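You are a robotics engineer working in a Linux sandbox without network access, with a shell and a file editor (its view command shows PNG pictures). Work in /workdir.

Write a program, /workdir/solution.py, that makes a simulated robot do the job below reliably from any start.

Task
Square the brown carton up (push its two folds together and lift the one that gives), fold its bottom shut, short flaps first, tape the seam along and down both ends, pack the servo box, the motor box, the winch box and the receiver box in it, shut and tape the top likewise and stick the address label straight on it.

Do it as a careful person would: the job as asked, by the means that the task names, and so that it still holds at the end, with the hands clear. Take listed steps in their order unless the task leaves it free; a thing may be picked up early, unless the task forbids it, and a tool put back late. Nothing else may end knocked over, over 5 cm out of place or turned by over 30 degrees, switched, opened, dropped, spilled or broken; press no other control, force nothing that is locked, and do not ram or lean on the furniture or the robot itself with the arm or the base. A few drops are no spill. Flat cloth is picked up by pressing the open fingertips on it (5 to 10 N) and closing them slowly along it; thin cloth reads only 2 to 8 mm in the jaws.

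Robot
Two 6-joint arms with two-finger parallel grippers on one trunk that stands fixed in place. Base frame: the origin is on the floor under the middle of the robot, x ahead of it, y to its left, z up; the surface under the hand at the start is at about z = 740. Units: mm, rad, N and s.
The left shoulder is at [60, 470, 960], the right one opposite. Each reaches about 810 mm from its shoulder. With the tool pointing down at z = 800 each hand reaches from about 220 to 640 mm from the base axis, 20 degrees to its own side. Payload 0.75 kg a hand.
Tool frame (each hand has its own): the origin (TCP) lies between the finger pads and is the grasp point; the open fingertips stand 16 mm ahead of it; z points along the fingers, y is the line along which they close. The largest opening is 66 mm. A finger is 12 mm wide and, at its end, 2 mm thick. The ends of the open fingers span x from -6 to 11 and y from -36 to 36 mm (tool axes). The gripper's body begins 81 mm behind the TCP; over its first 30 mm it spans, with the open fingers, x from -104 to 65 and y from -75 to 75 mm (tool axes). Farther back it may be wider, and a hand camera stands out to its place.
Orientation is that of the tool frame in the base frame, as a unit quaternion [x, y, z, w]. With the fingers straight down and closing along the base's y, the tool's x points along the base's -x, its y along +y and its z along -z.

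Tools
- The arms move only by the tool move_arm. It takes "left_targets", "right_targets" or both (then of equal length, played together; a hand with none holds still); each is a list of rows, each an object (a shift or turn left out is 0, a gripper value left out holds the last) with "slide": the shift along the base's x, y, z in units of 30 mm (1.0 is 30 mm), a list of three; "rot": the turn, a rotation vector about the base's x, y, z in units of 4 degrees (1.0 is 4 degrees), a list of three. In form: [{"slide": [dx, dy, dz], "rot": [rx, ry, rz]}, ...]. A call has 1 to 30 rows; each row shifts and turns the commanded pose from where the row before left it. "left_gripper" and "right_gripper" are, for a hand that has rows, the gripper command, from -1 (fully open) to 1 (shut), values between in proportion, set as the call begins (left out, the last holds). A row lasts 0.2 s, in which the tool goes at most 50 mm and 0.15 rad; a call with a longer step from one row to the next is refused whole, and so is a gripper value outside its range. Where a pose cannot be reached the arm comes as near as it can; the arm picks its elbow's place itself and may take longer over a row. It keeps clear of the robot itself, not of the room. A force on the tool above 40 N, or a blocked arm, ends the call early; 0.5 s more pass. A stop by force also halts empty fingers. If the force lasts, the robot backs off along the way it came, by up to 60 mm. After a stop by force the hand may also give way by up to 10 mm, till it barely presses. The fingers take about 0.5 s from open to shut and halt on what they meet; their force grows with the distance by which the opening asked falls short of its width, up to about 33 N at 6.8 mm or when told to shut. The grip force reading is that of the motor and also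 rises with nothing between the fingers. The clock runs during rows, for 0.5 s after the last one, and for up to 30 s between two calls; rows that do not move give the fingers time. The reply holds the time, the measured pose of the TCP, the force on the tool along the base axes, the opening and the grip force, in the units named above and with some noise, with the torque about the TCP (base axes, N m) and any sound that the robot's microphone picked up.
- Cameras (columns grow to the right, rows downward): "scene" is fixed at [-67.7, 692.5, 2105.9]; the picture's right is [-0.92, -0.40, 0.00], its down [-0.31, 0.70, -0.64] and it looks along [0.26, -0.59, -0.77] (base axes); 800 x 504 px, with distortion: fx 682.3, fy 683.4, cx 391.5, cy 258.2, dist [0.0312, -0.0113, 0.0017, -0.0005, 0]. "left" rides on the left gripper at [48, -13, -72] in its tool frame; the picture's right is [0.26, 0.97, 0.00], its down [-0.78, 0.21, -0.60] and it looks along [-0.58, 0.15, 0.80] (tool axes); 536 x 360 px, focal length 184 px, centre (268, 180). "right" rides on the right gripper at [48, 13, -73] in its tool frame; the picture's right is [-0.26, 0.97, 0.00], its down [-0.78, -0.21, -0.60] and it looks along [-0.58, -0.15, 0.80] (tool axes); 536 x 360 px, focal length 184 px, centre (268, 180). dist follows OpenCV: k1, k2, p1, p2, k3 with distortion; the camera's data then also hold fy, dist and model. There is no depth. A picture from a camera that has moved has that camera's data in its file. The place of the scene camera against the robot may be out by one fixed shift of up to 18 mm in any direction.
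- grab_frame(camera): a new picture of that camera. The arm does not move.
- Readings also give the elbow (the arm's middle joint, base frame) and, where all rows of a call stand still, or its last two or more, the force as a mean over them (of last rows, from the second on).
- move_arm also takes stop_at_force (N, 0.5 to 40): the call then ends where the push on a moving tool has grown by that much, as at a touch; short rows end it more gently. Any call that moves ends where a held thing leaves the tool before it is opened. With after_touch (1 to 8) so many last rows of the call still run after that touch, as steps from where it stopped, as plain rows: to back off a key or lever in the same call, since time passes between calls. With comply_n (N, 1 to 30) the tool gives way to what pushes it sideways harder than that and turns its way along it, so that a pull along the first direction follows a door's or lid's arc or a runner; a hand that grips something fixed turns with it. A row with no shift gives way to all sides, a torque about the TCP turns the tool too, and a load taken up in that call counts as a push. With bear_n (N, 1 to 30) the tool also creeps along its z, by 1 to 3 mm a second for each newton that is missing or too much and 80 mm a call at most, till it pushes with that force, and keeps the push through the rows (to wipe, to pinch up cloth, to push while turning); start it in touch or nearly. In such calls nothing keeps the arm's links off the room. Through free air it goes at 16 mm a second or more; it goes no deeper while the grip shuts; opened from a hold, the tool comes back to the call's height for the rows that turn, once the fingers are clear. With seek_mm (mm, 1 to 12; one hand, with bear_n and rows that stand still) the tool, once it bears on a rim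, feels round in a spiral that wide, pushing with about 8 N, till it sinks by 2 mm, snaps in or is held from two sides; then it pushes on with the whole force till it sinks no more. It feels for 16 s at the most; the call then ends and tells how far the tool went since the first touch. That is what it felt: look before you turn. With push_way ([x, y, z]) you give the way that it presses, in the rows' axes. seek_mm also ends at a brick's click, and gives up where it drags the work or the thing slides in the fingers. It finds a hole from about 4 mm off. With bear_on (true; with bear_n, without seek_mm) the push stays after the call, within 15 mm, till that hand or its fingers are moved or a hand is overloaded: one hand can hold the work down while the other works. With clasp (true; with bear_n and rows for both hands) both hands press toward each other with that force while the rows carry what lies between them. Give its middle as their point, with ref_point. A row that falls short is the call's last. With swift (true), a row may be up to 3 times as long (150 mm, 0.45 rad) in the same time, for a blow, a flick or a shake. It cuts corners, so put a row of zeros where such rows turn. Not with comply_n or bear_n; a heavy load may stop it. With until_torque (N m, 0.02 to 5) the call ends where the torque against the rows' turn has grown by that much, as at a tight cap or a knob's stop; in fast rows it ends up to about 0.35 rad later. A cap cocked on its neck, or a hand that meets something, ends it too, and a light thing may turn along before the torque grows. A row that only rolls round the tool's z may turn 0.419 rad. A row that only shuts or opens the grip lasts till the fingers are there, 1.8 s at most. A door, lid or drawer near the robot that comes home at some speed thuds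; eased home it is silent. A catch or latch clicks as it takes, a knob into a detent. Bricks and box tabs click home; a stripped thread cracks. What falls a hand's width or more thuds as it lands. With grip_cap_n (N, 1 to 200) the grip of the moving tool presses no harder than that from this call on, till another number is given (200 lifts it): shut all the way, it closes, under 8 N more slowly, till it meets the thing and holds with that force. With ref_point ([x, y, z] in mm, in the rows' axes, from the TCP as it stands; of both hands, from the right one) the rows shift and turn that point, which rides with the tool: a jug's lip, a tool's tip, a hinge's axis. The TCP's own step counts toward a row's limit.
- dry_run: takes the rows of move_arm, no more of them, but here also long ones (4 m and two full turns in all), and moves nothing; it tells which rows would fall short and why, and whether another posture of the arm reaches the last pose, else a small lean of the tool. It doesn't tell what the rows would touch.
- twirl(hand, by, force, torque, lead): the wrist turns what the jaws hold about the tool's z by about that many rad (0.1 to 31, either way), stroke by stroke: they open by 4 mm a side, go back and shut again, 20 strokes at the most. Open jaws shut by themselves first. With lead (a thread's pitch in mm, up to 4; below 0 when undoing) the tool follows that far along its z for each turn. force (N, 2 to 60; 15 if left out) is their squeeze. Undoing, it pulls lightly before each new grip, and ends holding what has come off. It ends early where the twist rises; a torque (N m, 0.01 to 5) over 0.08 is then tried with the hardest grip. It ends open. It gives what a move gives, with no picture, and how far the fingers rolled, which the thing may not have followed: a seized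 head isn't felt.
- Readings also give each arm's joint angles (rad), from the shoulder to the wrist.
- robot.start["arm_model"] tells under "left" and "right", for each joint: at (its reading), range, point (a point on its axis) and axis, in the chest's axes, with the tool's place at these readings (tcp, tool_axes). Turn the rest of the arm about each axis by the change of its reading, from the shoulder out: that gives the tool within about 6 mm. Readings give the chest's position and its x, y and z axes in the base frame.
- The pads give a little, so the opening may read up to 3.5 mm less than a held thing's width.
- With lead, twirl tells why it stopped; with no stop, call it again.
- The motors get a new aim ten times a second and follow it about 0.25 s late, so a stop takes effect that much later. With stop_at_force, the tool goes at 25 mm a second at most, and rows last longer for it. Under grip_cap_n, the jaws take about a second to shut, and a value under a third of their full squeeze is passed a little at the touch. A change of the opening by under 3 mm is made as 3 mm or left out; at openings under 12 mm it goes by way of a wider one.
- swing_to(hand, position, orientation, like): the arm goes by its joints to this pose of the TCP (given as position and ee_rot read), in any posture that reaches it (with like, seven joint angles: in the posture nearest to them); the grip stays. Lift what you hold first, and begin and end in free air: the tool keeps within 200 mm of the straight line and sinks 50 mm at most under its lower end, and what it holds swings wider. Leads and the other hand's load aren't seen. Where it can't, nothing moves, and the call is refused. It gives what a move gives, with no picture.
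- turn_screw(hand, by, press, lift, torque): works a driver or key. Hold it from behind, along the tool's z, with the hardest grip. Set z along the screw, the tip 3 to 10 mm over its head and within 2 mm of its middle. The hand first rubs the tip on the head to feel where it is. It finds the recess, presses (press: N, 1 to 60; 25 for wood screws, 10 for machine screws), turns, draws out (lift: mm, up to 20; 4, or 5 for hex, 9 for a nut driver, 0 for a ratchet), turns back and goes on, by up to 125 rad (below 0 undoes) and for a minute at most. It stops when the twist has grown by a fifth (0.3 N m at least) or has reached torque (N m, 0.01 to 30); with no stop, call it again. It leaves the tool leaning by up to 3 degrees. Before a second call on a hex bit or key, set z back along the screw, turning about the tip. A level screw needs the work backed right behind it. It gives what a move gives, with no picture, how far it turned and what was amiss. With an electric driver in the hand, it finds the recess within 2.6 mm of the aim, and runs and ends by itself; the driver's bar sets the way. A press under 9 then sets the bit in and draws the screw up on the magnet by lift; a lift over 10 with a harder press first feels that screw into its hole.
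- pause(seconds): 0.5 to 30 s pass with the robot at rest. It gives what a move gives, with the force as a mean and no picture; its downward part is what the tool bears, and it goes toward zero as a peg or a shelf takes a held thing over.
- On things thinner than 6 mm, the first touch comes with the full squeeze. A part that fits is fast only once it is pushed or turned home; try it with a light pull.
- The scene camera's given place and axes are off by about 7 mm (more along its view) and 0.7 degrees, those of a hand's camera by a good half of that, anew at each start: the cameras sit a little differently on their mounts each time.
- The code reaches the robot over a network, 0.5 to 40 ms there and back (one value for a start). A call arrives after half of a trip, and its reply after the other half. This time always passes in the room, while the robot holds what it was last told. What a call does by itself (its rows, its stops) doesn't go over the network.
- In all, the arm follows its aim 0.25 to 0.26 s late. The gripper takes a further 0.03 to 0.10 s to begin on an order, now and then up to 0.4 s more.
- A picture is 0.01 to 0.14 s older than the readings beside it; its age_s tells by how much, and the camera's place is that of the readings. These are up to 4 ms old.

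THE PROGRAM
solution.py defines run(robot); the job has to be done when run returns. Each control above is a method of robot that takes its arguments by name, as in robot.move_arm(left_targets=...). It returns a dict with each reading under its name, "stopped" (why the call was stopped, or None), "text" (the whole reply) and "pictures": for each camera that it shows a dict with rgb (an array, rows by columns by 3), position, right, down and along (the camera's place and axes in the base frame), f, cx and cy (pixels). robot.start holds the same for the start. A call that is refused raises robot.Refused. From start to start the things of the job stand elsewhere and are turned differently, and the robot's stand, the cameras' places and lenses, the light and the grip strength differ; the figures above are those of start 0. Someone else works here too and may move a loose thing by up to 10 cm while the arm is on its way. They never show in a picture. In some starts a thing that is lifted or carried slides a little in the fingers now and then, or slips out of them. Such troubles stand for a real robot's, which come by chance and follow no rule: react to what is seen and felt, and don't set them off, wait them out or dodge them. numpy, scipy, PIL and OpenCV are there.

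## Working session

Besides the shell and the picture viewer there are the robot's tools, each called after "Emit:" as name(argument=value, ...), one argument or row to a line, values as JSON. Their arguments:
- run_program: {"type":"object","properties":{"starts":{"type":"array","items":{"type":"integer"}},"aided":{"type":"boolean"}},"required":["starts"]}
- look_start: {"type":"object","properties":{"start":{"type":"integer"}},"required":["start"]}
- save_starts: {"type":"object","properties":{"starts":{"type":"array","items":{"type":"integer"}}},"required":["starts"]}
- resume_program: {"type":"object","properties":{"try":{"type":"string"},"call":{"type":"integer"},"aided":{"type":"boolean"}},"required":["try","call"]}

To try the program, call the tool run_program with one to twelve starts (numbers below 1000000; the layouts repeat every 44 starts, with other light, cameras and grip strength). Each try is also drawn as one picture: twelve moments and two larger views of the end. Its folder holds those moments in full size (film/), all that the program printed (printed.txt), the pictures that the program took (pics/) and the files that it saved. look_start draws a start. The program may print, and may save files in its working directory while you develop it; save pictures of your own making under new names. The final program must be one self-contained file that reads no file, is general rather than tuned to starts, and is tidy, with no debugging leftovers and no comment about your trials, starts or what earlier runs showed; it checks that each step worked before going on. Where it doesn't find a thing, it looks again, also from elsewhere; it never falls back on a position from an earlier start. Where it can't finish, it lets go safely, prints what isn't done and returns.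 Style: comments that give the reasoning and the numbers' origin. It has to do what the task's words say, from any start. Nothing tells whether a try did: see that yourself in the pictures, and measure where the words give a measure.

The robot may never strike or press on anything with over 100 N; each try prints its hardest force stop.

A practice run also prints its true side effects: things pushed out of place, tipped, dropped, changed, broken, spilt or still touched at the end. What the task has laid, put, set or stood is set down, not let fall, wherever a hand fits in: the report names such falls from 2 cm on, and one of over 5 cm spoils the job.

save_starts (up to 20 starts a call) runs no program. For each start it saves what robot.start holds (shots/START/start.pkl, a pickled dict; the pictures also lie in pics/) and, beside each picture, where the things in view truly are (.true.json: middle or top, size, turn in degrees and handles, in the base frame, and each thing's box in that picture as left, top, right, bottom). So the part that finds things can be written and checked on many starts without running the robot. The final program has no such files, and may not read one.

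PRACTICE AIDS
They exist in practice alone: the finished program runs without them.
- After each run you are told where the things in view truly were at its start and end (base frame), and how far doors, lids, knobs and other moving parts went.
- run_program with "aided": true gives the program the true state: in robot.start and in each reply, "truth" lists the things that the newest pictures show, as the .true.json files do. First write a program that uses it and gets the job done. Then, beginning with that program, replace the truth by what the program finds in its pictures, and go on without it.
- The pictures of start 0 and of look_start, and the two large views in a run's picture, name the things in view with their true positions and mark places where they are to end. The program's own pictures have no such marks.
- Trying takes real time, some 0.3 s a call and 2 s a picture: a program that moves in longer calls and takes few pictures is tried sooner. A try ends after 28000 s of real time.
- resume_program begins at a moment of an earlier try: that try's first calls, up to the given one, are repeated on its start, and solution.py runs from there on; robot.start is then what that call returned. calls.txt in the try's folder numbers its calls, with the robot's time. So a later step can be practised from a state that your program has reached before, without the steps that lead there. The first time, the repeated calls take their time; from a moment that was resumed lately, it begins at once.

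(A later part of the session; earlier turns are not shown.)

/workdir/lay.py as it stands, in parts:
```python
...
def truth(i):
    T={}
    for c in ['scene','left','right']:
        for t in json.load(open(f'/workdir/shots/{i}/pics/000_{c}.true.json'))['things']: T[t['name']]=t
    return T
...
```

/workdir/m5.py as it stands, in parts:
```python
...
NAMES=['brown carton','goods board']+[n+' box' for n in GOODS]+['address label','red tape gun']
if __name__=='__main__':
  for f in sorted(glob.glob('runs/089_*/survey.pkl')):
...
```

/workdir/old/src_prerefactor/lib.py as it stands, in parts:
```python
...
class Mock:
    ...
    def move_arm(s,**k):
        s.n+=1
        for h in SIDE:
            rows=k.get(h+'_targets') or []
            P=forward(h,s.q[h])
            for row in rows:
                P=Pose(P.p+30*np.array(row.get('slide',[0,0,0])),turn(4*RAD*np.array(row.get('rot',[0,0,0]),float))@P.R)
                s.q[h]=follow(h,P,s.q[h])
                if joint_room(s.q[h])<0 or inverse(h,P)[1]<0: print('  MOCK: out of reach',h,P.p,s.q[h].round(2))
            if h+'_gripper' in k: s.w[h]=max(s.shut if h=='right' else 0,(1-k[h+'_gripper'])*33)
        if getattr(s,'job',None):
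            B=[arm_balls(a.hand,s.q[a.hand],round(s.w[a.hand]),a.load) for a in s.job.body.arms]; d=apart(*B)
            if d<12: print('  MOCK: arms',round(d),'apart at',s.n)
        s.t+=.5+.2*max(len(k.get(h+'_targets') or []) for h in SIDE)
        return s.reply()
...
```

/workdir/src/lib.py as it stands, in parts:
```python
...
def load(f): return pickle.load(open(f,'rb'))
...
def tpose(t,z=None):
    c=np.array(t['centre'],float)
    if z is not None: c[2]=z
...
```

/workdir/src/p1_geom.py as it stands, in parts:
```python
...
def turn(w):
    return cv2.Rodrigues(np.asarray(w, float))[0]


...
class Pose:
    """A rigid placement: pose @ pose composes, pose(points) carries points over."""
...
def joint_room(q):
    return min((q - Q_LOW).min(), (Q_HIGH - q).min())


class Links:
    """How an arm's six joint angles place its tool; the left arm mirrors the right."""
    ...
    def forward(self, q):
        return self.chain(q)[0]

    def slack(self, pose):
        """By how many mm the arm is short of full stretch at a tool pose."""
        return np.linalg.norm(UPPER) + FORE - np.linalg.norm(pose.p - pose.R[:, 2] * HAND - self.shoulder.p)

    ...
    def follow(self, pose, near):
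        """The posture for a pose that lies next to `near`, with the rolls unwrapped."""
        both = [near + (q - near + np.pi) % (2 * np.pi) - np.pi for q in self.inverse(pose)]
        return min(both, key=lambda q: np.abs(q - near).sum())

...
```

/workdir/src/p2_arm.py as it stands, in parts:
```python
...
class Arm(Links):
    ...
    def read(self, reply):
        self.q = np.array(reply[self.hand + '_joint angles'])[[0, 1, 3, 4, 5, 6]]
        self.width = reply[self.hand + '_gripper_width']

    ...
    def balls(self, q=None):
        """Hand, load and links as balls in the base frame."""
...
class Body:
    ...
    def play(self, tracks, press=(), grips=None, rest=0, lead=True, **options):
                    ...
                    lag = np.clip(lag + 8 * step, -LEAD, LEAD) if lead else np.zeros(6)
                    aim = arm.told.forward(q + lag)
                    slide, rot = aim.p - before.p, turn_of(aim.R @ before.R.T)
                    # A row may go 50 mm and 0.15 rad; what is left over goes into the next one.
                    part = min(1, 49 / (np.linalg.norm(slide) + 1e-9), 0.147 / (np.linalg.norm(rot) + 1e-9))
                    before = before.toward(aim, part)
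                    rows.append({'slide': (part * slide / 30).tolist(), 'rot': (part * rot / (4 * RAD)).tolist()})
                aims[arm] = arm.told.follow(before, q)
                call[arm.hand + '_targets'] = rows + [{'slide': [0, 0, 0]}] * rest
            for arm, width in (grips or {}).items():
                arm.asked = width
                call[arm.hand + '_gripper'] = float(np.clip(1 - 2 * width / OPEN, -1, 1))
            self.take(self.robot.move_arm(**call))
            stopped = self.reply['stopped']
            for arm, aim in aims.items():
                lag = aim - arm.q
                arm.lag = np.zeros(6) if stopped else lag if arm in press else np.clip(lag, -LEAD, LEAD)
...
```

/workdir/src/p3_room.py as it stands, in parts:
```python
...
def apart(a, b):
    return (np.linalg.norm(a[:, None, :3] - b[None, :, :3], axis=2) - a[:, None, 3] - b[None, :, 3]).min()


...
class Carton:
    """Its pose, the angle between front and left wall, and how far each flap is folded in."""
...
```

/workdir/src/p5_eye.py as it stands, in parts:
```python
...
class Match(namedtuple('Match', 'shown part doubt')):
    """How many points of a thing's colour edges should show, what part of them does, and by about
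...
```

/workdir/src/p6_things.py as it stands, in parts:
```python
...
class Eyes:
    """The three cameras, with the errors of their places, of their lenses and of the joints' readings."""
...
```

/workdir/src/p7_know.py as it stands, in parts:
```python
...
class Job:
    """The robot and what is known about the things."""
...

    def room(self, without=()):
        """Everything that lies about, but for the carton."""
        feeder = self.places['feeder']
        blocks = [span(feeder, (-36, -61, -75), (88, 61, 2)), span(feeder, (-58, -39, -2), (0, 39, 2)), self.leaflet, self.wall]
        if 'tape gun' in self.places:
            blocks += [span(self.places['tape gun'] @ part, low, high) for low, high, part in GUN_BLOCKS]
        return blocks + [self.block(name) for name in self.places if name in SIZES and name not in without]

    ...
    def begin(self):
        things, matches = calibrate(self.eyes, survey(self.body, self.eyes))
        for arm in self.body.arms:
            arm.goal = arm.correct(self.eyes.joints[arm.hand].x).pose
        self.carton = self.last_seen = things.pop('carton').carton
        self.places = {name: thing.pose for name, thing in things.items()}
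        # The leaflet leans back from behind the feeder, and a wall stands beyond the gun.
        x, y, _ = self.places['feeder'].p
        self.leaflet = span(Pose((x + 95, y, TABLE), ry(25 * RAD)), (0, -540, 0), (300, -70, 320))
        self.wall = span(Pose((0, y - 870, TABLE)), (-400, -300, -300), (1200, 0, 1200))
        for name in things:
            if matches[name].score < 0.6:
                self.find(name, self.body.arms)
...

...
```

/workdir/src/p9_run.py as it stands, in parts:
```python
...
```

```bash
    """A point `off` outside a short flap that is folded by `angle`, in the rim's frame."""
    c, s = np.cos(angle * RAD), np.sin(angle * RAD)
    return vec(side * (LONG / 2 - reach * s + off * c), along, -CARD + reach * c + off * s)


def on_long(side, angle, reach, along, off=3.0):
    c, s = np.cos(angle * RAD), np.sin(angle * RAD)
    return vec(along, side * (WIDE / 2 - reach * s + off * c), reach * c + off * s)


FOLDS = (0, 15, 30, 45, 60, 75, 91)
SPRUNG = 52 * RAD      # a long flap that is let go, with the short ones pressing up under it


@patient
def fold_shorts(job):
    """Pushes the short flaps against each other, and leaves the right jaws as a wedge between their edges.

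    Every flap springs back when let go, and the carton slides at a touch. So each push has a
    counter-push, and each flap is held till the next one lies on it.
    """
    body, left, right = job.body, job.left, job.right
    K, shorts = job.carton.rim, job.carton.upper_flaps[:2]
    body.hands({left: 0, right: OPEN})
    # The line is as far from the first long flap as the hand's camera allows.
    line, paths = -9, []
    for tilt in (0, 15, 25):
        def pose(angle, point, finger):
            R = K.R @ rx(tilt * max(0, 1 - angle / 60) * RAD) @ frame(-Z, x=-Y)
            return placed(TIP + Y * finger, R, K(point))
        paths.append([pose(0, on_short(1, 0, r, line, 30), -34) for r in (110, 68)]
                     + [pose(a, on_short(1, a, 68 + a / 15, line), -34) for a in FOLDS]
                     + [pose(90, (x, line, z), 0) for x, z in ((3, -6), (0, -15), (0, -23))])
    pushes = [[placed(TIP, R, K(on_short(-1, 0, 64, line, 45)))] + [placed(TIP, R, K(on_short(-1, a, 64 - a / 7, line))) for a in FOLDS]
              for R in leans((0, -12, -25), (45, 55, 65, 72), (0, 90, 180, 270), K.R)]
    wedge, push = job.confirm('carton', job.reach(right, paths), job.reach(left, pushes, job.room() + job.carton.blocks(shorts)))
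    body.go(right, wedge[1], step=12, within=2)
    body.move({left: push[1:], right: wedge[2:-3]}, step=7)
    body.go(right, *wedge[-3:], step=5)
    retreat(body, left, K.R @ vec(-15, 0, 20), K.R @ vec(-90, 0, 40), step=14)
    job.carton = job.carton.folded({flap: np.pi / 2 for flap in shorts})


@patient
def fold_first_long(job):
    """The upper left finger folds the long flap on its side and stays on it; the lower one backs the wall."""
    body, left, right = job.body, job.left, job.right
    K, flap = job.carton.rim, job.carton.upper_flaps[2]
    paths = []
    for x, R in product((-50, -65), leans((-90, -75, -60), (35, 45), (90, 270), K.R)):
        across = R[:, 1] * np.sign(R[2, 1]) * OPEN
        last = -across @ K.R[:, 1] - CARD
        # The finger slides down the flap as it folds it, so that its friction holds the carton back.
        points = [on_long(1, 0, 76, x, 40)] + [on_long(1, a, np.interp(a, (0, 52, 91), (76, last + 5, last)), x)
                                               for a in (0, 17, 35, 52, 64, 77, 91)]
        paths.append([placed(TIP, R, K(point) - across / 2) for point in points])
    body.hands({left: OPEN})
    push, = job.confirm('carton', job.reach(left, paths, job.room() + job.carton.blocks([flap])))
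    for pose in push[1:5]:
        body.go(left, pose, step=7)
    # Half folded, the long flap already lies over the short ones' corners and holds them.
    if right.pose.p[2] < K.p[2] + 20:
        body.go(right, right.pose.shifted(Z * 140), step=15, grips={right: 56})
    body.push(left, push[5:], step=7)
    job.bear(left, 14)
    job.carton = job.carton.folded({flap: np.pi / 2})


@patient
def fold_second_long(job):
    """The right hand folds the last flap, in line with the left finger at the wall, or the carton would turn."""
    body, left, right = job.body, job.left, job.right
    K, (first, flap) = job.carton.rim, job.carton.upper_flaps[2:]
    x = max(-50, K.local(left.pose(TIP))[0])
    body.hands({right: 0})
    paths = [[placed(TIP, R, K(on_long(-1, 0, 70, x, 35)))] + [placed(TIP, R, K(on_long(-1, a, 70 - a / 9, x))) for a in FOLDS]
             for R in leans((90, 105, 120), (30, 42), (0, 90, 180, 270), K.R)]
    path, = job.confirm('carton', job.reach(right, paths, job.room() + job.carton.blocks([flap])))
    body.push(right, path[1:5], step=7)
    body.push(right, path[5:], step=7)
    job.bear(right, 10)
    retreat(body, left, K.R @ vec(0, 12, 30), K.R @ vec(0, 50, 50), step=12)
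    job.carton = job.carton.folded({flap: np.pi / 2, first: np.pi / 2 if job.carton.up in job.taped else SPRUNG})


@patient
def hold_seam(job):
    """One left finger folds the first long flap down again; the other lands on the second one."""
    body, left, right = job.body, job.left, job.right
    K, flap = job.carton.rim, job.carton.upper_flaps[2]
    paths = []
    for R in leans((0, -12, -24), (35, 45, 55, 65), (0, 180), K.R):
        across = R[:, 1] * np.sign(R[:, 1] @ K.R[:, 1]) * 62
        x = -97 + across @ K.R[:, 0]
        paths.append([placed(TIP, R, K(on_long(1, a, 56, x, 5)) - across / 2) for a in (20, 40, 56, 72, 90)])
    body.hands({left: 60})
    hold, = job.confirm('carton', job.reach(left, paths, job.room() + job.carton.blocks([flap])))
    body.push(left, hold[1:], step=7)
    job.bear(left, 16)
    if right.pose.p[2] < K.p[2] + 40:
        retreat(body, right, Z * 30, K.R @ vec(30, -30, 80))
    job.carton = job.carton.folded({flap: np.pi / 2})


def fold_shut(job):
    """Short flaps first, then the long ones; the left hand stays on the seam."""
    def check(free, *least):
        job.find('carton', [free])
        if any(job.carton.fold(flap) < angle for flap, angle in zip(job.carton.upper_flaps, least)):
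            raise Trouble('a flap has not stayed down')

    folds = [job.carton.fold(flap) for flap in job.carton.upper_flaps]
    if folds[2] < 35:
        fold_shorts(job)
        check(job.left, 70, 70)
    if min(folds[2:]) < 80:
        fold_first_long(job)
        check(job.right, 60, 60, 75)
        fold_second_long(job)
        check(job.left, 60, 60, 35, 75)
    hold_seam(job)
    check(job.right, 60, 60, 80, 80)


# ---------------------------------------------------------------- taping

ROLLER = vec(141.5, -50.5, 0)
GUN_BALLS = np.array([(x, -18, 0, 22) for x in (-135, -100, -65, -30)]
                     + [(40, 7, 0, 58), (100, -40, 0, 30), (135, -45, 0, 28)], float)
# It is held at the root of its handle, next to its weight, where it does not swivel in the jaws.
GUN_GRIP = Pose((-45, -18.5, -2), DOWN @ rz(np.pi))


@patient
def take_gun(job):
    body, right = job.body, job.right
    # The wrist's roll has a gap just where this grip falls; a gun that is taken askew turns into line.
    grips = [job.pose('tape gun') @ Pose(GUN_GRIP.p, rz(askew * RAD) @ GUN_GRIP.R) for askew in (0, 4, -4, 8, -8, 12, -12)]
    grip = next((g for g in grips if right.postures(g) and right.postures(g.shifted(Z * 60))), grips[0])
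    body.hands({right: OPEN})
    (_, grip), = job.confirm('tape gun', job.reach(right, [[grip.shifted(Z * 60), grip]], job.carton.blocks(), []))
    body.go(right, grip, step=10, within=2, grips={right: 50})
    if not 17 < body.grip(right, 0) < 26:
        raise Trouble('the tape gun is not in the jaws')
    job.origin['tape gun'] = job.home['tape gun']
    job.take('tape gun', right, GUN_BALLS, GUN_GRIP.inv())
    body.carry(right, [grip.shifted(Z * 30)], step=6)
    body.carry(right, [grip.shifted(Z * 110)], step=15)
    job.find('tape gun', [], 3)


def put_back(job, name):
    """Sets what a hand holds down where it was taken."""
    arm, pose = job.held[name]
    grip = job.origin[name] @ pose.inv()
    travel(job.body, arm, grip.shifted(Z * 70), job.everything(), margin=15, within=2)
    job.body.carry(arm, [grip.shifted(Z * 8)], step=12)
    job.body.push(arm, [grip.shifted(-Z * 4)], step=3)
    job.body.grip(arm, min(OPEN, arm.width + 30))
    job.leave(name, job.origin[name])
    job.body.go(arm, grip.shifted(Z * 90), step=15)


def run_tape(job):
    """One strip: up the right end, along the seam and down the left end.

    The gun twists in the jaws like a spring. Held aslant to the card, it evens out the roller's push.
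    """
    body, left, right = job.body, job.left, job.right
    end, top = LONG / 2 + CARD + 12, 14.5      # where the roller's middle is when it touches

    def gun(angle, x, z):
        """The tool's pose with the roller at (x, z) and the gun pointing `angle` down from the seam."""
        K = job.carton.rim
        return placed(ROLLER, K.R @ ry(angle * RAD) @ rx(np.pi / 2), K([x, 0, z])) @ job.held['tape gun'][1].inv()

    def roll(way, force, *path, step=7):
        body.push(right, path, step=step, bear_n=force, push_way=(job.carton.rim.R @ way).tolist())

    def free(*path):
        """Off the card; the push has left the arm's aim off, so each pose is reached before the next."""
        right.lag = np.zeros(6)
        for pose in path:
            body.carry(right, [pose], step=7, within=3)

    job.reach(right, [[gun(130, end + 45, -66), gun(130, end + 28, -66)]],
              beyond=[gun(130, end, top), gun(86, 100, top), gun(86, -end, top), gun(30, -end, -60)])
    body.carry(right, [gun(130, end + 3, -66)], step=10)
    job.taped.add(job.carton.up)
    roll(-X, 4, *[gun(130, end, -66)] * 4, gun(130, end, 4), step=5)
    free(gun(120, end + 3, top + 4), gun(86, end - 18, top + 3))
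    roll(-Z, 5, *[gun(86, end - 18, top)] * 4, gun(86, -20, top))

    # The tape now holds the flaps. The left hand makes way, and holds the carton beside the seam.
    K = job.carton.rim
    body.go(left, left.pose.shifted(Z * 60), step=15)
    pin_down(job, K, ((-70, 62), (-50, 62)), leans((-60, -75, -90), (45, 55, 65), (0, 90, 180, 270), K.R))
    roll(-Z, 5, gun(86, 14 - end, top))
    free(gun(70, 8 - end, top + 4), gun(45, -end - 4, top), gun(30, -end - 3, -2))
    roll(X, 3, *[gun(30, -end, -2)] * 4, gun(30, -end, -41), step=5)
    # Tipped forward, the gun brings its blade on to the tape.
    for a in (44, 52, 58, 64):
        roll(X, 3, gun(a, -end, -41), step=5)
    free(gun(55, -end - 25, -41), gun(55, -end - 40, 40))
    body.carry(right, [gun(75, -end - 40, 110)], step=15)
    retreat(body, left, Z * 70)


def pin_down(job, top, spots, axes=None):
    """The left fingertips press on one of these spots of a level face, and stay there."""
    job.body.hands({job.left: 0})
    paths = [[placed(TIP, R, top([x, y, z])) for z in (35, 7)] for x, y in spots
             for R in axes or leans((-55, -80, -105), (40, 52, 64), (0, 180, 90, 270))]
    job.body.go(job.left, job.reach(job.left, paths, job.everything(), []).path[1], step=8, within=2)
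    job.bear(job.left, 20)


def tape_holds(job):
    """Each hand looks along the seam from beyond its end."""
    views = job.glance('carton')
    K = job.carton.rim
    for arm in job.body.arms:
        inward = K.yaw / RAD + 180 * (arm is job.right)
        views.append(job.look(arm, K([-arm.side * 90, 0, -10]), (inward - 20, inward, inward + 20), (35, 45, 55), (200, 260)))
    job.track('carton', views)
    return True


def shut_and_tape(job):
    fold_shut(job)
    for attempt in range(3):
        try:
            take_gun(job)
            break
        except Trouble as trouble:
            if attempt == 2:
                raise
            let_go(job, job.right, trouble)
    run_tape(job)
    put_back(job, 'tape gun')


# ---------------------------------------------------------------- turning the carton over

@patient
def slide_shut(job, place, yaw):
    """Both open hands clasp the shut carton's ends and take it along the table."""
    body = job.body
    line = job.carton.rim @ Pose((0, 0, -26))
    end = Pose(vec(*place, line.p[2]), rz(yaw - np.pi / 2))
    way = [line.toward(end, t) for t in (0, 0.33, 0.67, 1)]
    body.hands({arm: OPEN for arm in body.arms})
    plans = []
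    for arm in body.arms:
        side, options = -arm.side, []
        for face, tilt, aslant in product((1, -1), (80, 70, 60, 50), (0, 18)):
            R = rx(side * aslant * RAD) @ ry(-side * tilt * RAD) @ frame(-side * X, y=face * Y)
            tool = placed(TIP, R, (side * (LONG / 2 + 10), 0, 0))
            off = tool.shifted(X * side * 14)
            options.append([way[0] @ off @ Pose((0, 0, -35)), way[0] @ off] + [step @ tool for step in way] + [end @ off])
        plans.append(job.reach(arm, options))
    paths = dict(zip(body.arms, job.confirm('carton', *plans)))
    body.move({arm: path[1:3] for arm, path in paths.items()}, step=8)
    if body.move({arm: path[2:3] * 8 + path[3:-1] for arm, path in paths.items()}, step=12, press=body.arms, clasp=True, bear_n=3):
        raise Trouble('the hands were stopped while they held the carton')
    job.carton = job.carton.moved(end @ line.inv())
    for arm in body.arms:
        arm.lag = np.zeros(6)
    body.move({arm: path[-1:] for arm, path in paths.items()}, step=6)
    for arm in body.arms:
        retreat(body, arm, -60 * arm.pose.R[:, 2])


@patient
def lay_down(job, place):
    """Takes the near flap that the carton stands on by its right end, and lays the carton on its far wall.

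    No other part of the shut carton fits the jaws. The inner finger pushes the short flap aside
    and wedges between the two, so the carton is pinned down while it goes in and comes out.
    """
    body, left, right = job.body, job.left, job.right
    carton = job.carton
    K = carton.rim
    edge = vec(*K([0, WIDE / 2 + CARD / 2, 0])[:2], TABLE)
    paths = []
    for yaw, tilt in product((5, -5, 15), (24, 30)):
        way = tumbled(carton, edge, K.R[:, 1], place, yaw * RAD, ((5, 0.05), (20, 0.25), (45, 0.6), (70, 0.9), (90, 1)))
        grip = Pose(vec(*K([LONG / 2 - 8, -WIDE / 2, 0])[:2], TABLE + 42), K.R @ ry(-tilt * RAD) @ frame(-X, x=-Z))
        held = [step.pose @ carton.pose.inv() @ grip for step in way]
        paths.append([grip @ Pose((0, 0, -60)), grip @ Pose((0, 0, -40)), grip] + held + [held[-1] @ Pose((0, 0, -60))])
    body.hands({right: 34})
    plan = job.reach(right, paths)
    path, = job.confirm('carton', plan)
    pin_down(job, job.carton.rim, [(-85, -62)])
    body.go(right, path[1], step=10, within=2)
    body.go(right, path[2], step=4, within=3)
    pinch_flap(job)
    retreat(body, left, Z * 40, vec(-20, 150, 90))
    body.carry(right, path[3:-1], step=10)
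    job.carton = job.carton.moved(path[-2] @ path[2].inv())
    pin_down(job, Pose(job.carton.middle + Z * (WIDE + CARD) / 2, rz(job.carton.yaw)), [(-25, 85)])
    body.grip(right, 16)
    body.go(right, path[-1], step=6)
    retreat(body, left, Z * 40, vec(-20, 190, 110))


# ---------------------------------------------------------------- packing

def height(box):
    return 2 * np.abs(box.pose.R[2]) @ box.half


def box_grips(box, slants):
    """Tool poses on a box, in its own frame. A slant leans the fingers toward the camera, about the jaws' line."""
    up = np.argmax(np.abs(box.pose.R[2]))
    point = box.pose.p + Z * max(box.half[up] - 14, 20 - box.half[up])
    return [box.pose.inv() @ Pose(point, frame(-Z, y=way * box.pose.R[:, k]) @ ry(slant * RAD))
            for k in range(3) if k != up and box.half[k] < 27 for way in (1, -1) for slant in slants]


def from_above(pose):
    return [pose.shifted(Z * 55), pose]


def free_slot(job):
    """The top of the lower of two stacks, in the rim's frame. The hand fits in only along the carton's middle line."""
    slots = [vec(54, 0, CARD - HIGH), vec(-54, 0, CARD - HIGH)]
    for name in job.packed:
        x, _, z = job.carton.rim.local(job.pose(name).p) + Z * height(job.block(name)) / 2
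        if z > slots[int(x < 0)][2]:
            slots[int(x < 0)] = vec(np.sign(x) * np.clip(abs(x), 44, 64), 0, z)
    return min(slots, key=lambda slot: round(slot[2]))


def into_carton(job, box, grip):
    """The ways in which the hand can bring a box to its slot: along its fingers, with its back toward the middle."""
    K, slot, hand = job.carton.rim, free_slot(job), box.pose @ grip
    under = Pose(box.pose.p - Z * height(box) / 2, frame(Z, y=hand.R[:, 1]))
    ends = [K @ Pose(slot, rz(flip)) @ under.inv() @ hand for flip in (0, np.pi)]
    return [[end.shifted(Z * 205 - K.R[:, 0] * slot[0] * 0.7), end] for end in ends]


def ease(plans):
    """How comfortable plans are, in mm of clearance; a nearly stretched arm counts as tight."""
    return min(min(plan.room, 3 + min(map(plan.arm.slack, plan.path)) / 8) for plan in plans)


def packing_plans(job, name, box):
    """The right hand's way to a box and from there into the carton."""
    others = job.room(without=[name]) + job.carton.blocks()

    def plans(grip):
        return (job.plan(job.right, [from_above(box.pose @ grip)], others, []),
                job.plan(job.right, into_carton(job, box, grip), job.everything(), [], enough=8))

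    return max(possible(plans, box_grips(box, (8, 15, 22, -24, -32))), key=ease)


def relay_plans(job, name):
    """The left hand's way to a box and from there to a spot where the right hand can take it."""
    box, board = job.block(name), job.block('board')
    others = job.room(without=[name]) + job.carton.blocks()
    long = box.pose.R[:, np.argmax(box.half * (np.abs(box.pose.R[2]) < 0.5))]
    R = rz(np.arctan(long[0] / long[1])) @ box.pose.R

    def plans(y):
        spot = vec(job.home['board'].p[0] - 60, y, TABLE)
        outside = np.max(np.abs(board.pose.local(spot)[:2]) - board.half[:2])
        there = Block(Pose(spot + Z * (height(box) / 2 + height(board) * (outside < 0)), R), 2 * box.half)
        if -25 < outside < 45 or any(np.linalg.norm((job.pose(n).p - spot)[:2]) < 85 for n in GOODS if n != name):
            raise Trouble('there is no free spot for the %s' % name)
        onward = ease(packing_plans(job, name, there))
        both = max(possible(lambda grip: [job.plan(job.left, [from_above(b.pose @ grip)], others, []) for b in (box, there)],
                            box_grips(box, (0, 18, 32, -18, -32, -45))), key=ease)
        return min(onward, ease(both)) - abs(y) / 200, both

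    return max(possible(plans, np.arange(-125, 101, 25)), key=lambda found: found[0])[1]


def carry_box(job, name, take, put):
    """Picks a box up and sets it down, along two planned paths."""
    body, arm, box = job.body, take.arm, job.block(name)
    width = 2 * np.abs(take.path[1].R[:, 1] @ box.pose.R) @ box.half
    (above, grip), = job.confirm(name, job.enter(take))
    body.go(arm, grip, step=10, within=2)
    if not width - 6 < body.grip(arm, width - 7) < width + 3:
        raise Trouble('the %s is not in the jaws' % name)
    job.origin[name] = job.pose(name)
    job.take(name, arm, np.array([[0, 0, 0, np.linalg.norm(box.half) - 6]]), take.path[1].inv() @ box.pose)
    body.carry(arm, [above], step=10)
    job.enter(put)
    above, end = job.confirm('carton', put)[0] if arm is job.right else put.path
    job.track(name, job.glance(name), 3)
    body.carry(arm, [end.toward(above, 0.5)], step=12)
    body.carry(arm, [end.shifted(Z * 6)], step=10)
    job.touch(arm)
    job.leave(name)
    body.grip(arm, width + 14)
    arm.lag = np.zeros(6)
    body.go(arm, end.toward(above, 0.5), above, step=12)


@patient
def pack_box(job, name):
    """What the right hand cannot reach with ease, the left one first brings nearer."""
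    job.body.hands({arm: OPEN for arm in job.body.arms})
    try:
        plans = packing_plans(job, name, job.block(name))
    except Trouble:
        plans = None
    if plans and ease(plans) > (0 if name in job.origin else 3.5):
        carry_box(job, name, *plans)
    else:
        carry_box(job, name, *relay_plans(job, name))
        retreat(job.body, job.left, vec(-20, 170, 130))


# ---------------------------------------------------------------- the label

LABEL = SIZES['label'][0]
BITE = 14.0      # how far the fingertips reach over the label's end


def label_hand(grip, near, slope):
    """The tool's pose when the label's near third, which is stiff in the jaws, slopes down from the frame `near`."""
    return near @ Pose(R=ry(slope * RAD)) @ Pose((BITE, 0, 0)) @ grip


def label_place(job):
    """The middle of the left top flap, along the seam."""
    return job.carton.rim @ Pose((0, WIDE / 4, CARD))


def laying(job, grip):
    """The way down. The far end lands first and then stays where it is."""
    third, slope, poses = LABEL / 3, 32, []
    for droop, above in ((46, 25), (46, 0), (30, 0), (15, 0), (0, 0)):
        c, s = 2 * np.cos(droop * RAD) + np.cos(slope * RAD), 2 * np.sin(droop * RAD) + np.sin(slope * RAD)
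        poses.append(label_hand(grip, label_place(job) @ Pose((LABEL / 2 - third * c, 0, third * s + above)), slope))
    return poses


@patient
def take_label(job):
    """Pinches the end that stands out of the feeder, and draws the label off."""
    body, left = job.body, job.left
    near = job.pose('feeder') @ Pose((-LABEL / 2, 0, 0))

    def plans(grip):
        low, shut = (label_hand(grip, near @ Pose((x, 0, z)), 25) for x, z in ((1, 6), (3, 16)))
        take = [low.shifted(-near.R[:, 0] * 40), low, shut, shut.shifted(near.R @ vec(-100, 0, 70))]
        return job.plan(left, [take], job.everything(), []), job.plan(left, [laying(job, grip)]), grip

    grips = [placed(TIP, R, (0, 0, 0)) for R in leans((0, -15, -30), [90], (90, 270))]
    take, _, grip = max(possible(plans, grips), key=lambda found: ease(found[:2]))
    body.hands({left: 22})
    path, = job.confirm('feeder', job.enter(take))
    body.go(left, path[1], step=6, within=1.5)
    body.go(left, path[2], step=3, grips={left: 0}, rest=3)
    left.load = np.column_stack([grip.local([(x, y, -x / 4) for x in (5, 45, 85) for y in (-30, 0, 30)]), [11] * 9])
    body.go(left, path[3], step=6)
    return grip


@patient
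def stick_label(job, grip):
    """The right fingertips stick the label's far end down, the left hand lets go, and the rest is pressed on."""
    body, left, right = job.body, job.left, job.right
    path, = job.confirm('carton', job.reach(left, [laying(job, grip)]))
    K = label_place(job)
    job.look(right, K([0, 0, 40]), (110, 140, 170), (25, 45), (200, 260))
    body.go(left, path[1], step=5, within=1.5)
    body.go(left, *path[2:], step=4, within=1.5)
    left.load = None
    body.hands({right: 0})
    press = job.reach(right, [[placed(TIP, R, K([38, 0, z])) for z in (35, 5)]
                              for R in leans((40, 70, 100), (0, 15, 30), (0, 90, 180, 270))]).path[1]
    body.go(right, press, step=8, within=2)
    job.bear(right, 8)
    body.go(left, path[-1].shifted(Z * 5), step=2, grips={left: 13}, rest=3)
    body.go(left, path[-1].shifted(K.R @ vec(-30, 0, 9)), step=4)
    retreat(body, left, K.R @ vec(-30, 0, 60), vec(0, 120, 60))
    for x in (-38, -76):
        spot = press.shifted(K.R[:, 0] * x)
        right.lag = np.zeros(6)
        body.go(right, right.pose.shifted(Z * 30), spot.shifted(Z * 25), spot, step=8, within=2)
        job.bear(right, 8)
    retreat(body, right, Z * 120)
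    job.packed['label'] = job.carton.pose.inv() @ K
E
cat > src/p9_run.py <<'E'

# ---------------------------------------------------------------- the whole job

def let_go(job, arm, trouble):
    """Frees a hand after a step that went wrong, and takes it back the way that its fingers point."""
    print('Once more, as %s.' % trouble)
    body, name = job.body, next((name for name, (holder, _) in job.held.items() if holder is arm), None)
    arm.lag = np.zeros(6)
    if name and arm.width < max(10, arm.asked + 1.5):
        pose = job.pose(name)
        job.leave(name, Pose((*pose.p[:2], job.origin[name].p[2]), job.origin[name].R))
    if name in job.held:
        retreat(body, arm, Z * 120)
        put_back(job, name)
    elif Blocks(job.everything()).clearance(arm.balls()) < 40:
        if arm.width > arm.asked + 0.7:
            body.grip(arm, min(OPEN, arm.width + 20))
        retreat(body, arm, -55 * arm.pose.R[:, 2], Z * 70)


def pursue(job, next_step):
    """Does the step that the state of things calls for, and looks again, till there is none."""
    tried = Counter()
    while True:
        step, *args = next_step(job, tried) or [None]
        if not step:
            return
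        if tried[step] == 6:
            raise Trouble('one of its steps fails again and again')
        tried[step] += 1
        try:
            step(job, *args)
        except Trouble as trouble:
            for arm in (job.right, job.left):
                let_go(job, arm, trouble)


def seen_carton(job):
    job.find('carton', (job.right, job.left))
    return job.carton


def squaring(job, tried):
    carton = seen_carton(job)
    shear = carton.shear / RAD
    if not carton.up:
        if shear < 6.5:
            return (crack_carton, *((21, 0), (24, 0), (24, -3), (27, 3))[tried[crack_carton] % 4])
        return (open_carton,) if shear < 40 else (tip_up, 'bottom', squaring_place(job), SQUARING_YAW)
    if shear < 87.5 - tried[square_up]:
        placed_well = carton.near(squaring_place(job), SQUARING_YAW, 45, 15)
        return (square_up,) if placed_well else (shift_carton, squaring_place(job), SQUARING_YAW)


def shutting(job, tried):
    carton = seen_carton(job)
    if carton.up in job.taped:
        return None if tape_holds(job) else (shut_and_tape,)
    slack = 1 + tried[shift_carton] / 2
    if max(map(carton.fold, carton.upper_flaps[2:])) < 35 and not carton.near(work_place(job), WORK_YAW, 14 * slack, 4 * slack):
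        return shift_carton, work_place(job), WORK_YAW
    return (shut_and_tape,)


def turning_over(job, tried):
    carton, place = seen_carton(job), turning_place(job)
    if carton.up == 'bottom':
        return (lay_down, place + (15, 0)) if carton.near(place, SQUARING_YAW, 30, 10) else (slide_shut, place, SQUARING_YAW)
    if not carton.up:
        return tip_up, 'top', packing_place(job), PACKING_YAW
    if not carton.near(packing_place(job), PACKING_YAW, 25, 10):
        return shift_carton, packing_place(job), PACKING_YAW


def packing(name):
    def next_step(job, tried):
        job.find(name, (job.right, job.left))
        if np.all(np.abs(job.carton.rim.local(job.pose(name).p)[:2]) < (LONG / 2, WIDE / 2)):
            job.packed[name] = job.carton.pose.inv() @ job.places.pop(name)
        else:
            return pack_box, name
    return next_step


def label_carton(job):
    stick_label(job, take_label(job))


def labelling(job, tried):
    if 'label' not in job.packed:
        seen_carton(job)
        return (label_carton,)
    K = label_place(job)
    job.track('label', [job.look(job.right, K.p, (60, 100, 140), (10, 30), (220, 280))] + job.glance('label'))


STAGES = ([('square the carton up', squaring), ('shut and tape its bottom', shutting), ('turn it over', turning_over)]
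          + [('pack the ' + name, packing(name)) for name in GOODS]
          + [('shut and tape its top', shutting), ('stick the label on', labelling)])


def park(job):
    for arm in (job.right, job.left):
        travel(job.body, arm, PARKED[arm.hand], job.everything(), step=45)
E
python - <<'E'
s=open('src/p1_geom.py').read().replace("from collections import namedtuple","from collections import Counter, namedtuple"); open('src/p1_geom.py','w').write(s)
s=open('src/p2_arm.py').read()
s=s.replace('''    def push(self, arm, path, **options):''','''    def carry(self, arm, path, within=2, **options):
        """Moves a hand that holds something."""
        if self.go(arm, *path, within=within, **options):
            raise Trouble('the %s hand was stopped or lost its hold' % arm.hand)

    def push(self, arm, path, **options):''')
open('src/p2_arm.py','w').write(s)
s=open('src/p3_room.py').read()
a=s.index('    def flap_toward'); b=s.index('    def fold(self')
s=s[:a]+'''    @property
    def upper_flaps(self):
        """In the order of folding: the short ones on the left and right, then the long ones at the rim's +y and -y."""
        inward, R = {wall: self.plate(wall).R[:, 2] for wall in WALLS}, self.rim.R
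        return [(max(WALLS, key=lambda wall: inward[wall] @ way), self.up) for way in (R[:, 0], -R[:, 0], -R[:, 1], R[:, 1])]

'''+s[b:]
open('src/p3_room.py','w').write(s)
s=open('src/p7_know.py').read()
s=s.replace("        self.gun_place = None      # where the tape gun belongs\n","        self.home = {}             # name: pose at the start\n        self.origin = {}           # name: pose to put it back to\n")
s=s.replace('''                self.find(name, self.body.arms)

''','''                self.find(name, self.body.arms)
        self.home = dict(self.places)

''')
s=s.replace('''    def take(self, name, arm, balls):
        """Notes that a thing is in the jaws; `balls` lie round it in its own frame."""
        pose = arm.pose.inv() @ self.places.pop(name)
''','''    def take(self, name, arm, balls, pose):
        """Notes that a thing is in the jaws, at a pose in the tool frame; `balls` lie round it in its own frame."""
        del self.places[name]
''')
open('src/p7_know.py','w').write(s)
E
cat > src/lib.py <<'E'
# development loader and harness: all parts in one namespace
import glob as _g, os as _o, pickle, time, sys, re as _re, copy as _copy, traceback
SRC=_o.environ.get('SRC','/workdir/src')
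for _f in sorted(_g.glob(SRC+'/p[0-9]*.py')):
    exec(compile(open(_f).read(), _f, 'exec'), globals())
np.set_printoptions(precision=1, suppress=True, linewidth=170)
def I(v): return str(np.round(v).astype(int).tolist()).replace(' ','')
def load(f): return pickle.load(open(f,'rb'))
def loads(f):
    with open(f,'rb') as h:
        while True:
            try: yield pickle.load(h)
            except EOFError: return
TR={}; FRESH={}; LOG=[None]
def log(*a):
    if LOG[0]: print(*a,file=LOG[0],flush=True)
    else: print(*a,flush=True)
class Spy:
    """counts calls, keeps the truth, logs odd lines"""
    def __init__(s,robot,n=0): s.r=robot; s.n=n; s.start=robot.start; s.Refused=robot.Refused; s.t=0; s.see(robot.start)
    def see(s,r):
        new={t['name']:t for t in r.get('truth',[])}; FRESH.update(new); TR.update(new); s.t=r.get('time_s',s.t)
    def __getattr__(s,k):
        def f(**a):
            s.n+=1
            if k!='grab_frame' and s.looked: FRESH.clear()
            s.looked=k=='grab_frame'; r=getattr(s.r,k)(**a); s.see(r)
            if k!='grab_frame':
                for l in r.get('text','').split('\n'):
                    if l.startswith('stopped'): l=l[:95]+' L%s R%s'%(I(r['left_wrist_force']),I(r['right_wrist_force']))
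                    if l.strip() and not l.startswith(('left','right','chest','time_s','stops so far')): log(f'   >>{s.n}',l[:200])
            else:
                for p in r['pictures'].values(): p['call']=s.n
            return r
        return f
    looked=False
TNAME={'board':'goods board','feeder':'address label','label':'address label','tape gun':'red tape gun'}
def tfit(T):
    W={n.split()[2]:t for n,t in T.items() if n.endswith('wall')}
    th=[t['now'] if w!='back' else 180-t['now'] for w,t in W.items()]
    if not th: return None
    th=th[0]*RAD
    folds={(w,e):TR.get(f'brown carton {w} {e} flap',{'now':0})['now']*RAD for w in WALLS for e in ('top','bottom')}
    pl=Carton(Pose(),th,folds).plates(); A=[];B=[]
    for n,t in T.items():
        k=n.split()[2:]
        if n=='brown carton': key='front'
        elif n.endswith('wall'): key=k[0]
        elif n.endswith('flap'): key=(k[0],k[1])
        else: continue
        p,l,h=pl[key]; A.append(p([h/2,0,0])); B.append(t['centre'])
    A=np.array(A);B=np.array(B,float)
    if th<10*RAD and 'brown carton' in TR: return Carton(tpose(TR['brown carton'],740),th,folds)
    if len(A)<4: return None
    R=Rot.align_vectors(B-B.mean(0),A-A.mean(0))[0].as_matrix()
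    return Carton(Pose(B.mean(0)-R@A.mean(0),R),th,folds)
def tpose(t,z=None):
    c=np.array(t['centre'],float)
    if z is not None: c[2]=z
    return Pose(c,rz((t['yaw']+90*('gun' not in t['name']))*RAD))
def cs(c): return f"{(c.up or 'l')[0]}{I(c.middle)} y{c.yaw/RAD:.0f} W{c.shear/RAD:.0f} "+' '.join(f'{k[0][0]}{k[1][0]}{v/RAD:.0f}' for k,v in c.folds.items() if abs(v)>4*RAD and not(c.up and k[1]!=c.up and v>1.3))
def state(job,name):
    if name=='carton':
        c=job.carton; t=tfit(FRESH); s=cs(c)
        if t:
            s+=f' | err{I(c.middle-t.middle-job.gauge)} y{-c.swing_to(t.yaw)/RAD:.0f} W{(c.shear-t.shear)/RAD:.0f} '+' '.join(f'{k[0][0]}{k[1][0]}={v/RAD:.0f}' for k,v in t.folds.items() if abs(v-c.folds.get(k,0))>7*RAD and f'brown carton {k[0]} {k[1]} flap' in FRESH)
            if t.up!=c.up or max(np.abs(t.pose.R[2]))<.998: s+=' TILT'+str(t.pose.R[2].round(2))
        return s
    p=job.pose(name); s=f'{I(p.p)} y{p.yaw/RAD:.0f}'; t=FRESH.get(TNAME.get(name,name))
    if name in job.held: h=job.held[name][1]; s+=f' held{I(h.p)}'+(I(turn_of(h.R@GUN_GRIP.R)/RAD) if 'gun' in name else '')
    if t: s+=f" | err{I(p.p-t['centre']-job.gauge)} y{((p.yaw-tpose(t).yaw)/RAD+90)%180-90:.0f}"
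    return s
def unlean(R):
    z=R[:,2]; az=np.arctan2(z[1],z[0])/RAD; t=np.arccos(np.clip(-z[2],-1,1))/RAD; M=lean(az,t,0).T@R
    return round(az),round(t),round(np.arctan2(M[1,0],M[0,0])/RAD)
def frozen(job):
    b=job.body; r,rep=b.robot,b.reply; b.robot=b.reply=None; d=pickle.dumps(job); b.robot,b.reply=r,rep; return d
REC=[None]
def record(*a):
    if REC[0]: pickle.dump(a,REC[0]); REC[0].flush()
def wrap(owner,name,make):
    if owner: setattr(owner,name,make(getattr(owner,name)))
    else: globals()[name]=make(globals()[name])
Job.gauge=np.zeros(3)
def instrument():
    def view(f):
        def g(eyes,name,pic,arms):
            v=f(eyes,name,pic,arms); v.call=pic.get('call'); v.name=name
            record('shot',v.call,name,dict(pic,rgb=cv2.imencode('.png',pic['rgb'])[1]),arms,dict(FRESH)); return v
        return g
    wrap(Eyes,'view',view)
    def seeing(tag):
        def make(f):
            def g(job,name,views,*a):
                record(tag,job.body.robot.n,name,[v.call for v in views],a,frozen(job),dict(FRESH)); t=time.process_time(); m=f(job,name,views,*a)
                log(f"  {job.body.robot.n} {tag} {name.split()[-1 if 'gun' in name else 0]} {''.join(v.name[0] for v in views)} {m.shown:.0f}/{m.part*100:.0f}%/{m.doubt:.1f}{'' if m.sure else '!'}",state(job,name),*[f'{time.process_time()-t:.0f}s']*(tag=='hunt')); return m
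            return g
        return make
    wrap(Job,'track',seeing('track')); wrap(Job,'hunt',seeing('hunt'))
    def enter(f):
        def g(job,p):
            if p.room<6 or min(map(p.arm.slack,p.path))<15: log('    ',p.arm.hand,'room',round(p.room),unlean(p.path[0].R),'slack',round(min(map(p.arm.slack,p.path))),'q5',round(p.posture[4],1))
            return f(job,p)
        return g
    wrap(Job,'enter',enter)
    def step(n):
        def make(f):
            def g(job,*a):
                r=job.body.robot; log(f'{r.n} t{r.t:.0f} {n}',*[x if isinstance(x,(str,int)) else I(x) if isinstance(x,np.ndarray) else '' for x in a]); record('ck',r.n,n,frozen(job),dict(TR))
                try: return f(job,*a)
                except Trouble as e:
                    if not hasattr(e,'told'): e.told=1; log(f'  !!{r.n} {n}:',repr(e),'line',[x.lineno for x in traceback.extract_tb(e.__traceback__) if 'p8_' in x.filename])
                    raise
            return g
        return make
    for n in 'crack_carton open_carton tip_up square_up shift_carton fold_shorts fold_first_long fold_second_long hold_seam take_gun run_tape put_back tape_holds slide_shut lay_down pack_box take_label stick_label'.split(): wrap(None,n,step(n))
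def restore(robot,run,n):
    ck=[r for r in loads(_g.glob(f'/workdir/runs/{run}_*/rec.pkl')[0]) if r[0]=='ck' and r[1]==n][0]
    job=pickle.loads(ck[3]); TR.update(ck[4]); job.body.robot=Spy(robot,n); return job
def drive(robot,first=0,last=99,resume=None,before=None):
    LOG[0]=open('log.txt','w'); REC[0]=open('rec.pkl','wb'); instrument(); t0=time.time()
    try:
        if resume: job=restore(robot,*resume)
        else:
            job=Job(Spy(robot)); job.begin(); t=TR.get('brown carton')
            if t: job.gauge=(job.carton.pose.p-t['centre'])*(1,1,0)
            log('gauge',I(job.gauge),*[n.split()[0][:2]+state(job,n).replace(' ','') for n in job.places])
        if before: before(job)
        for k,(what,nxt) in list(enumerate(STAGES))[first:last]:
            record('ck',job.body.robot.n,what,frozen(job),dict(TR)); log(f'== {job.body.robot.n} stage {k} {what}'); pursue(job,nxt)
        park(job); end='DONE'
    except Exception as e:
        end='FAILED '+repr(e); log(traceback.format_exc(limit=-4) if not isinstance(e,Trouble) else '')
    log(end,f'{(time.time()-t0)/60:.0f} min cpu {time.process_time():.0f}'); print(end)
exec(compile(open('/workdir/src/dv.py').read(),'dv','exec'),globals())
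E
cat > solution.py <<'E'
import sys; sys.path.insert(0,'/workdir/src'); from lib import *
def run(robot): drive(robot)
E
python -c "
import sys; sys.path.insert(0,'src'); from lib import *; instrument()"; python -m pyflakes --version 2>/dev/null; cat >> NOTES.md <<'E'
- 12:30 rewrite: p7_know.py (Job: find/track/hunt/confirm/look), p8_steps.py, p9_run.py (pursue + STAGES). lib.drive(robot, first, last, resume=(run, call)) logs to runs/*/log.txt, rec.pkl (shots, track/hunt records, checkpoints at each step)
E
```

```text
(no output)
```

```bash
cd /workdir && cat > mock.py <<'E'
# kinematic dry run of the whole job: perfect tracking, no physics, no pictures
import sys,json; sys.path.insert(0,'/workdir/src'); import lib; from lib import *
class Mock:
    class Refused(Exception): pass
    def __init__(s):
        s.q={h:PARKED[h].copy() for h in SIDE}; s.L={h:Links(h) for h in SIDE}; LEAD[:]=0; s.w={'left':66.,'right':66.}; s.t=0; s.n=0; s.start=s.reply()
    def reply(s):
        r={'time_s':s.t,'stopped':None,'text':''}
        for h in SIDE: r[h+'_joint angles']=np.insert(s.q[h],2,0); r[h+'_gripper_width']=s.w[h]
        return r
    def move_arm(s,**k):
        s.n+=1
        for h,L in s.L.items():
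            P=L.forward(s.q[h]); bad=0
            for row in k.get(h+'_targets') or []:
                P=Pose(P.p+30*np.array(row.get('slide',[0,0,0])),turn(4*RAD*np.array(row.get('rot',[0,0,0]),float))@P.R); s.q[h]=L.follow(P,s.q[h])
                if (joint_room(s.q[h])<0 or L.slack(P)<0) and not bad: bad=1; log('  MOCK: out of reach',h,P.p,s.q[h].round(2))
            if h+'_gripper' in k:
                w=(1-k[h+'_gripper'])*33; st=[f.name for f in traceback.extract_stack()]
                s.w[h]=2.2 if 'pinch_flap' in st else 21 if 'take_gun' in st and w==0 else w+6 if 'carry_box' in st else w
        d=apart(*[a.balls(s.q[a.hand]) for a in s.job.body.arms])
        if d<12: log('  MOCK: arms',round(d),'apart at',s.n)
        s.t+=.5+.2*max(len(k.get(h+'_targets') or []) for h in SIDE)
        return s.reply()
def truth(i):
    T={}
    for c in ['scene','left','right']:
        for t in json.load(open(f'/workdir/shots/{i}/pics/000_{c}.true.json'))['things']: T[t['name']]=t
    return T
def layjob(i):
    rng=np.random.default_rng(i); job=Job(Mock()); job.body.robot.job=job; T=truth(i) if i<20 else {}
    cx,cy=np.subtract(T['address label']['centre'][:2],(124,230)) if T else (rng.uniform(395,506),rng.uniform(-234,-32))
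    u=lambda a,b=None:np.r_[rng.uniform(-a,a,2),0]; yaw=lambda a:rz(rng.uniform(-a,a)*RAD)
    B=Pose(vec(cx-61,cy+245,744.5)+u(8),yaw(4)); P={'board':B,'feeder':Pose((cx+124,cy+230,815),yaw(3)),'tape gun':Pose(vec(cx+40,cy-415,769)+u(40)*(1.5,.3,0),rz(10*RAD)@yaw(16))}
    for n,(x,y) in zip(GOODS,((-47,50),(-47,-50),(47,50),(47,-50))): P[n]=B@Pose((x,y,4.5+SIZES[n][2]/2),yaw(6))
    for n in P:
        if TNAME.get(n,n) in T: P[n]=tpose(T[TNAME.get(n,n)])
    C=tpose(T['brown carton'],740) if 'brown carton' in T else Pose(vec(cx,cy,740)+u(30),yaw(9))
    job.carton=job.last_seen=Carton(C,3*RAD); job.places=P; job.home=dict(P); job.set_walls(); return job
Job.find=lambda *a:None; Job.track=lambda *a:Match(99,1,1); Job.glance=lambda *a:[]; Eyes.shoot=lambda *a:(0,0,0); Eyes.view=lambda *a:None
def play(i,first=0,last=99):
    job=layjob(i); t0=time.time()
    try:
        for what,nxt in STAGES[first:last]: pursue(job,nxt)
        park(job); log(i,'DONE',job.body.robot.n,'calls',round(job.body.robot.t),'s; cpu',round(time.time()-t0))
    except Trouble as e: log(i,'FAILED',what,e)
if __name__=='__main__':
    tr=Job.track; instrument(); Job.track=tr; Eyes.view=lambda *a:None; lib.frozen=lambda j:0
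    import lib as _l; _l.tape_holds=(lambda f:lambda j:f(j) or True)(_l.tape_holds)
    for i in sys.argv[1:]: play(int(i))
E
python - <<'E'
s=open('src/p7_know.py').read()
a=s.index("        # The leaflet leans back"); b=s.index("        for name in things:")
blk=s[a:b]; s=s[:a]+"        self.set_walls()\n"+s[b:]
s=s.replace('''    def room(self, without=()):''','''    def set_walls(self):
        """The leaflet leans back from behind the feeder, and a wall stands beyond the gun."""
'''+blk.split('\n',1)[1]+'''
    def room(self, without=()):''')
open('src/p7_know.py','w').write(s)
E
python mock.py 1 2>&1 | tail -70 | cut -c1-150
```

```text
0 t0 crack_carton 21 0
11 t30 open_carton
26 t67 tip_up bottom [336,-186] 
34 t85 square_up
46 t105 shift_carton [336,-160] 
53 t115 fold_shorts
60 t134 fold_first_long
69 t152 fold_second_long
75 t170 hold_seam
81 t187 take_gun
88 t202 run_tape
114 t267 put_back tape gun
  MOCK: out of reach right [ 231.6 -385.9 1383.2] [-1.2 -0.8  1.6  4.7 -1.9 -3.5]
122 t289 tape_holds
126 t296 slide_shut [371,-168] 
133 t312 lay_down [386,-168]
151 t354 tip_up top [336,-266] 
160 t379 pack_box servo box
     right room 6 (-5, 32, 0) slack 270 q5 0.9
171 t408 pack_box motor box
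     right room 6 (175, 15, -180) slack 179 q5 1.5
182 t434 pack_box winch box
194 t454 pack_box winch box
     right room 6 (-5, 24, 0) slack 226 q5 1.1
205 t483 pack_box receiver box
     right room 6 (175, 22, -180) slack 146 q5 1.7
216 t508 shift_carton [336,-160] 
223 t518 fold_shorts
230 t537 fold_first_long
239 t556 fold_second_long
245 t573 hold_seam
250 t585 take_gun
256 t597 run_tape
282 t663 put_back tape gun
290 t680 tape_holds
294 t687 take_label
  MOCK: out of reach left [317.1 -58.4 938.9] [1.1 0.4 1.8 1.2 0.  3.2]
301 t701 stick_label 
1 DONE 323 calls 749 s; cpu 6
```

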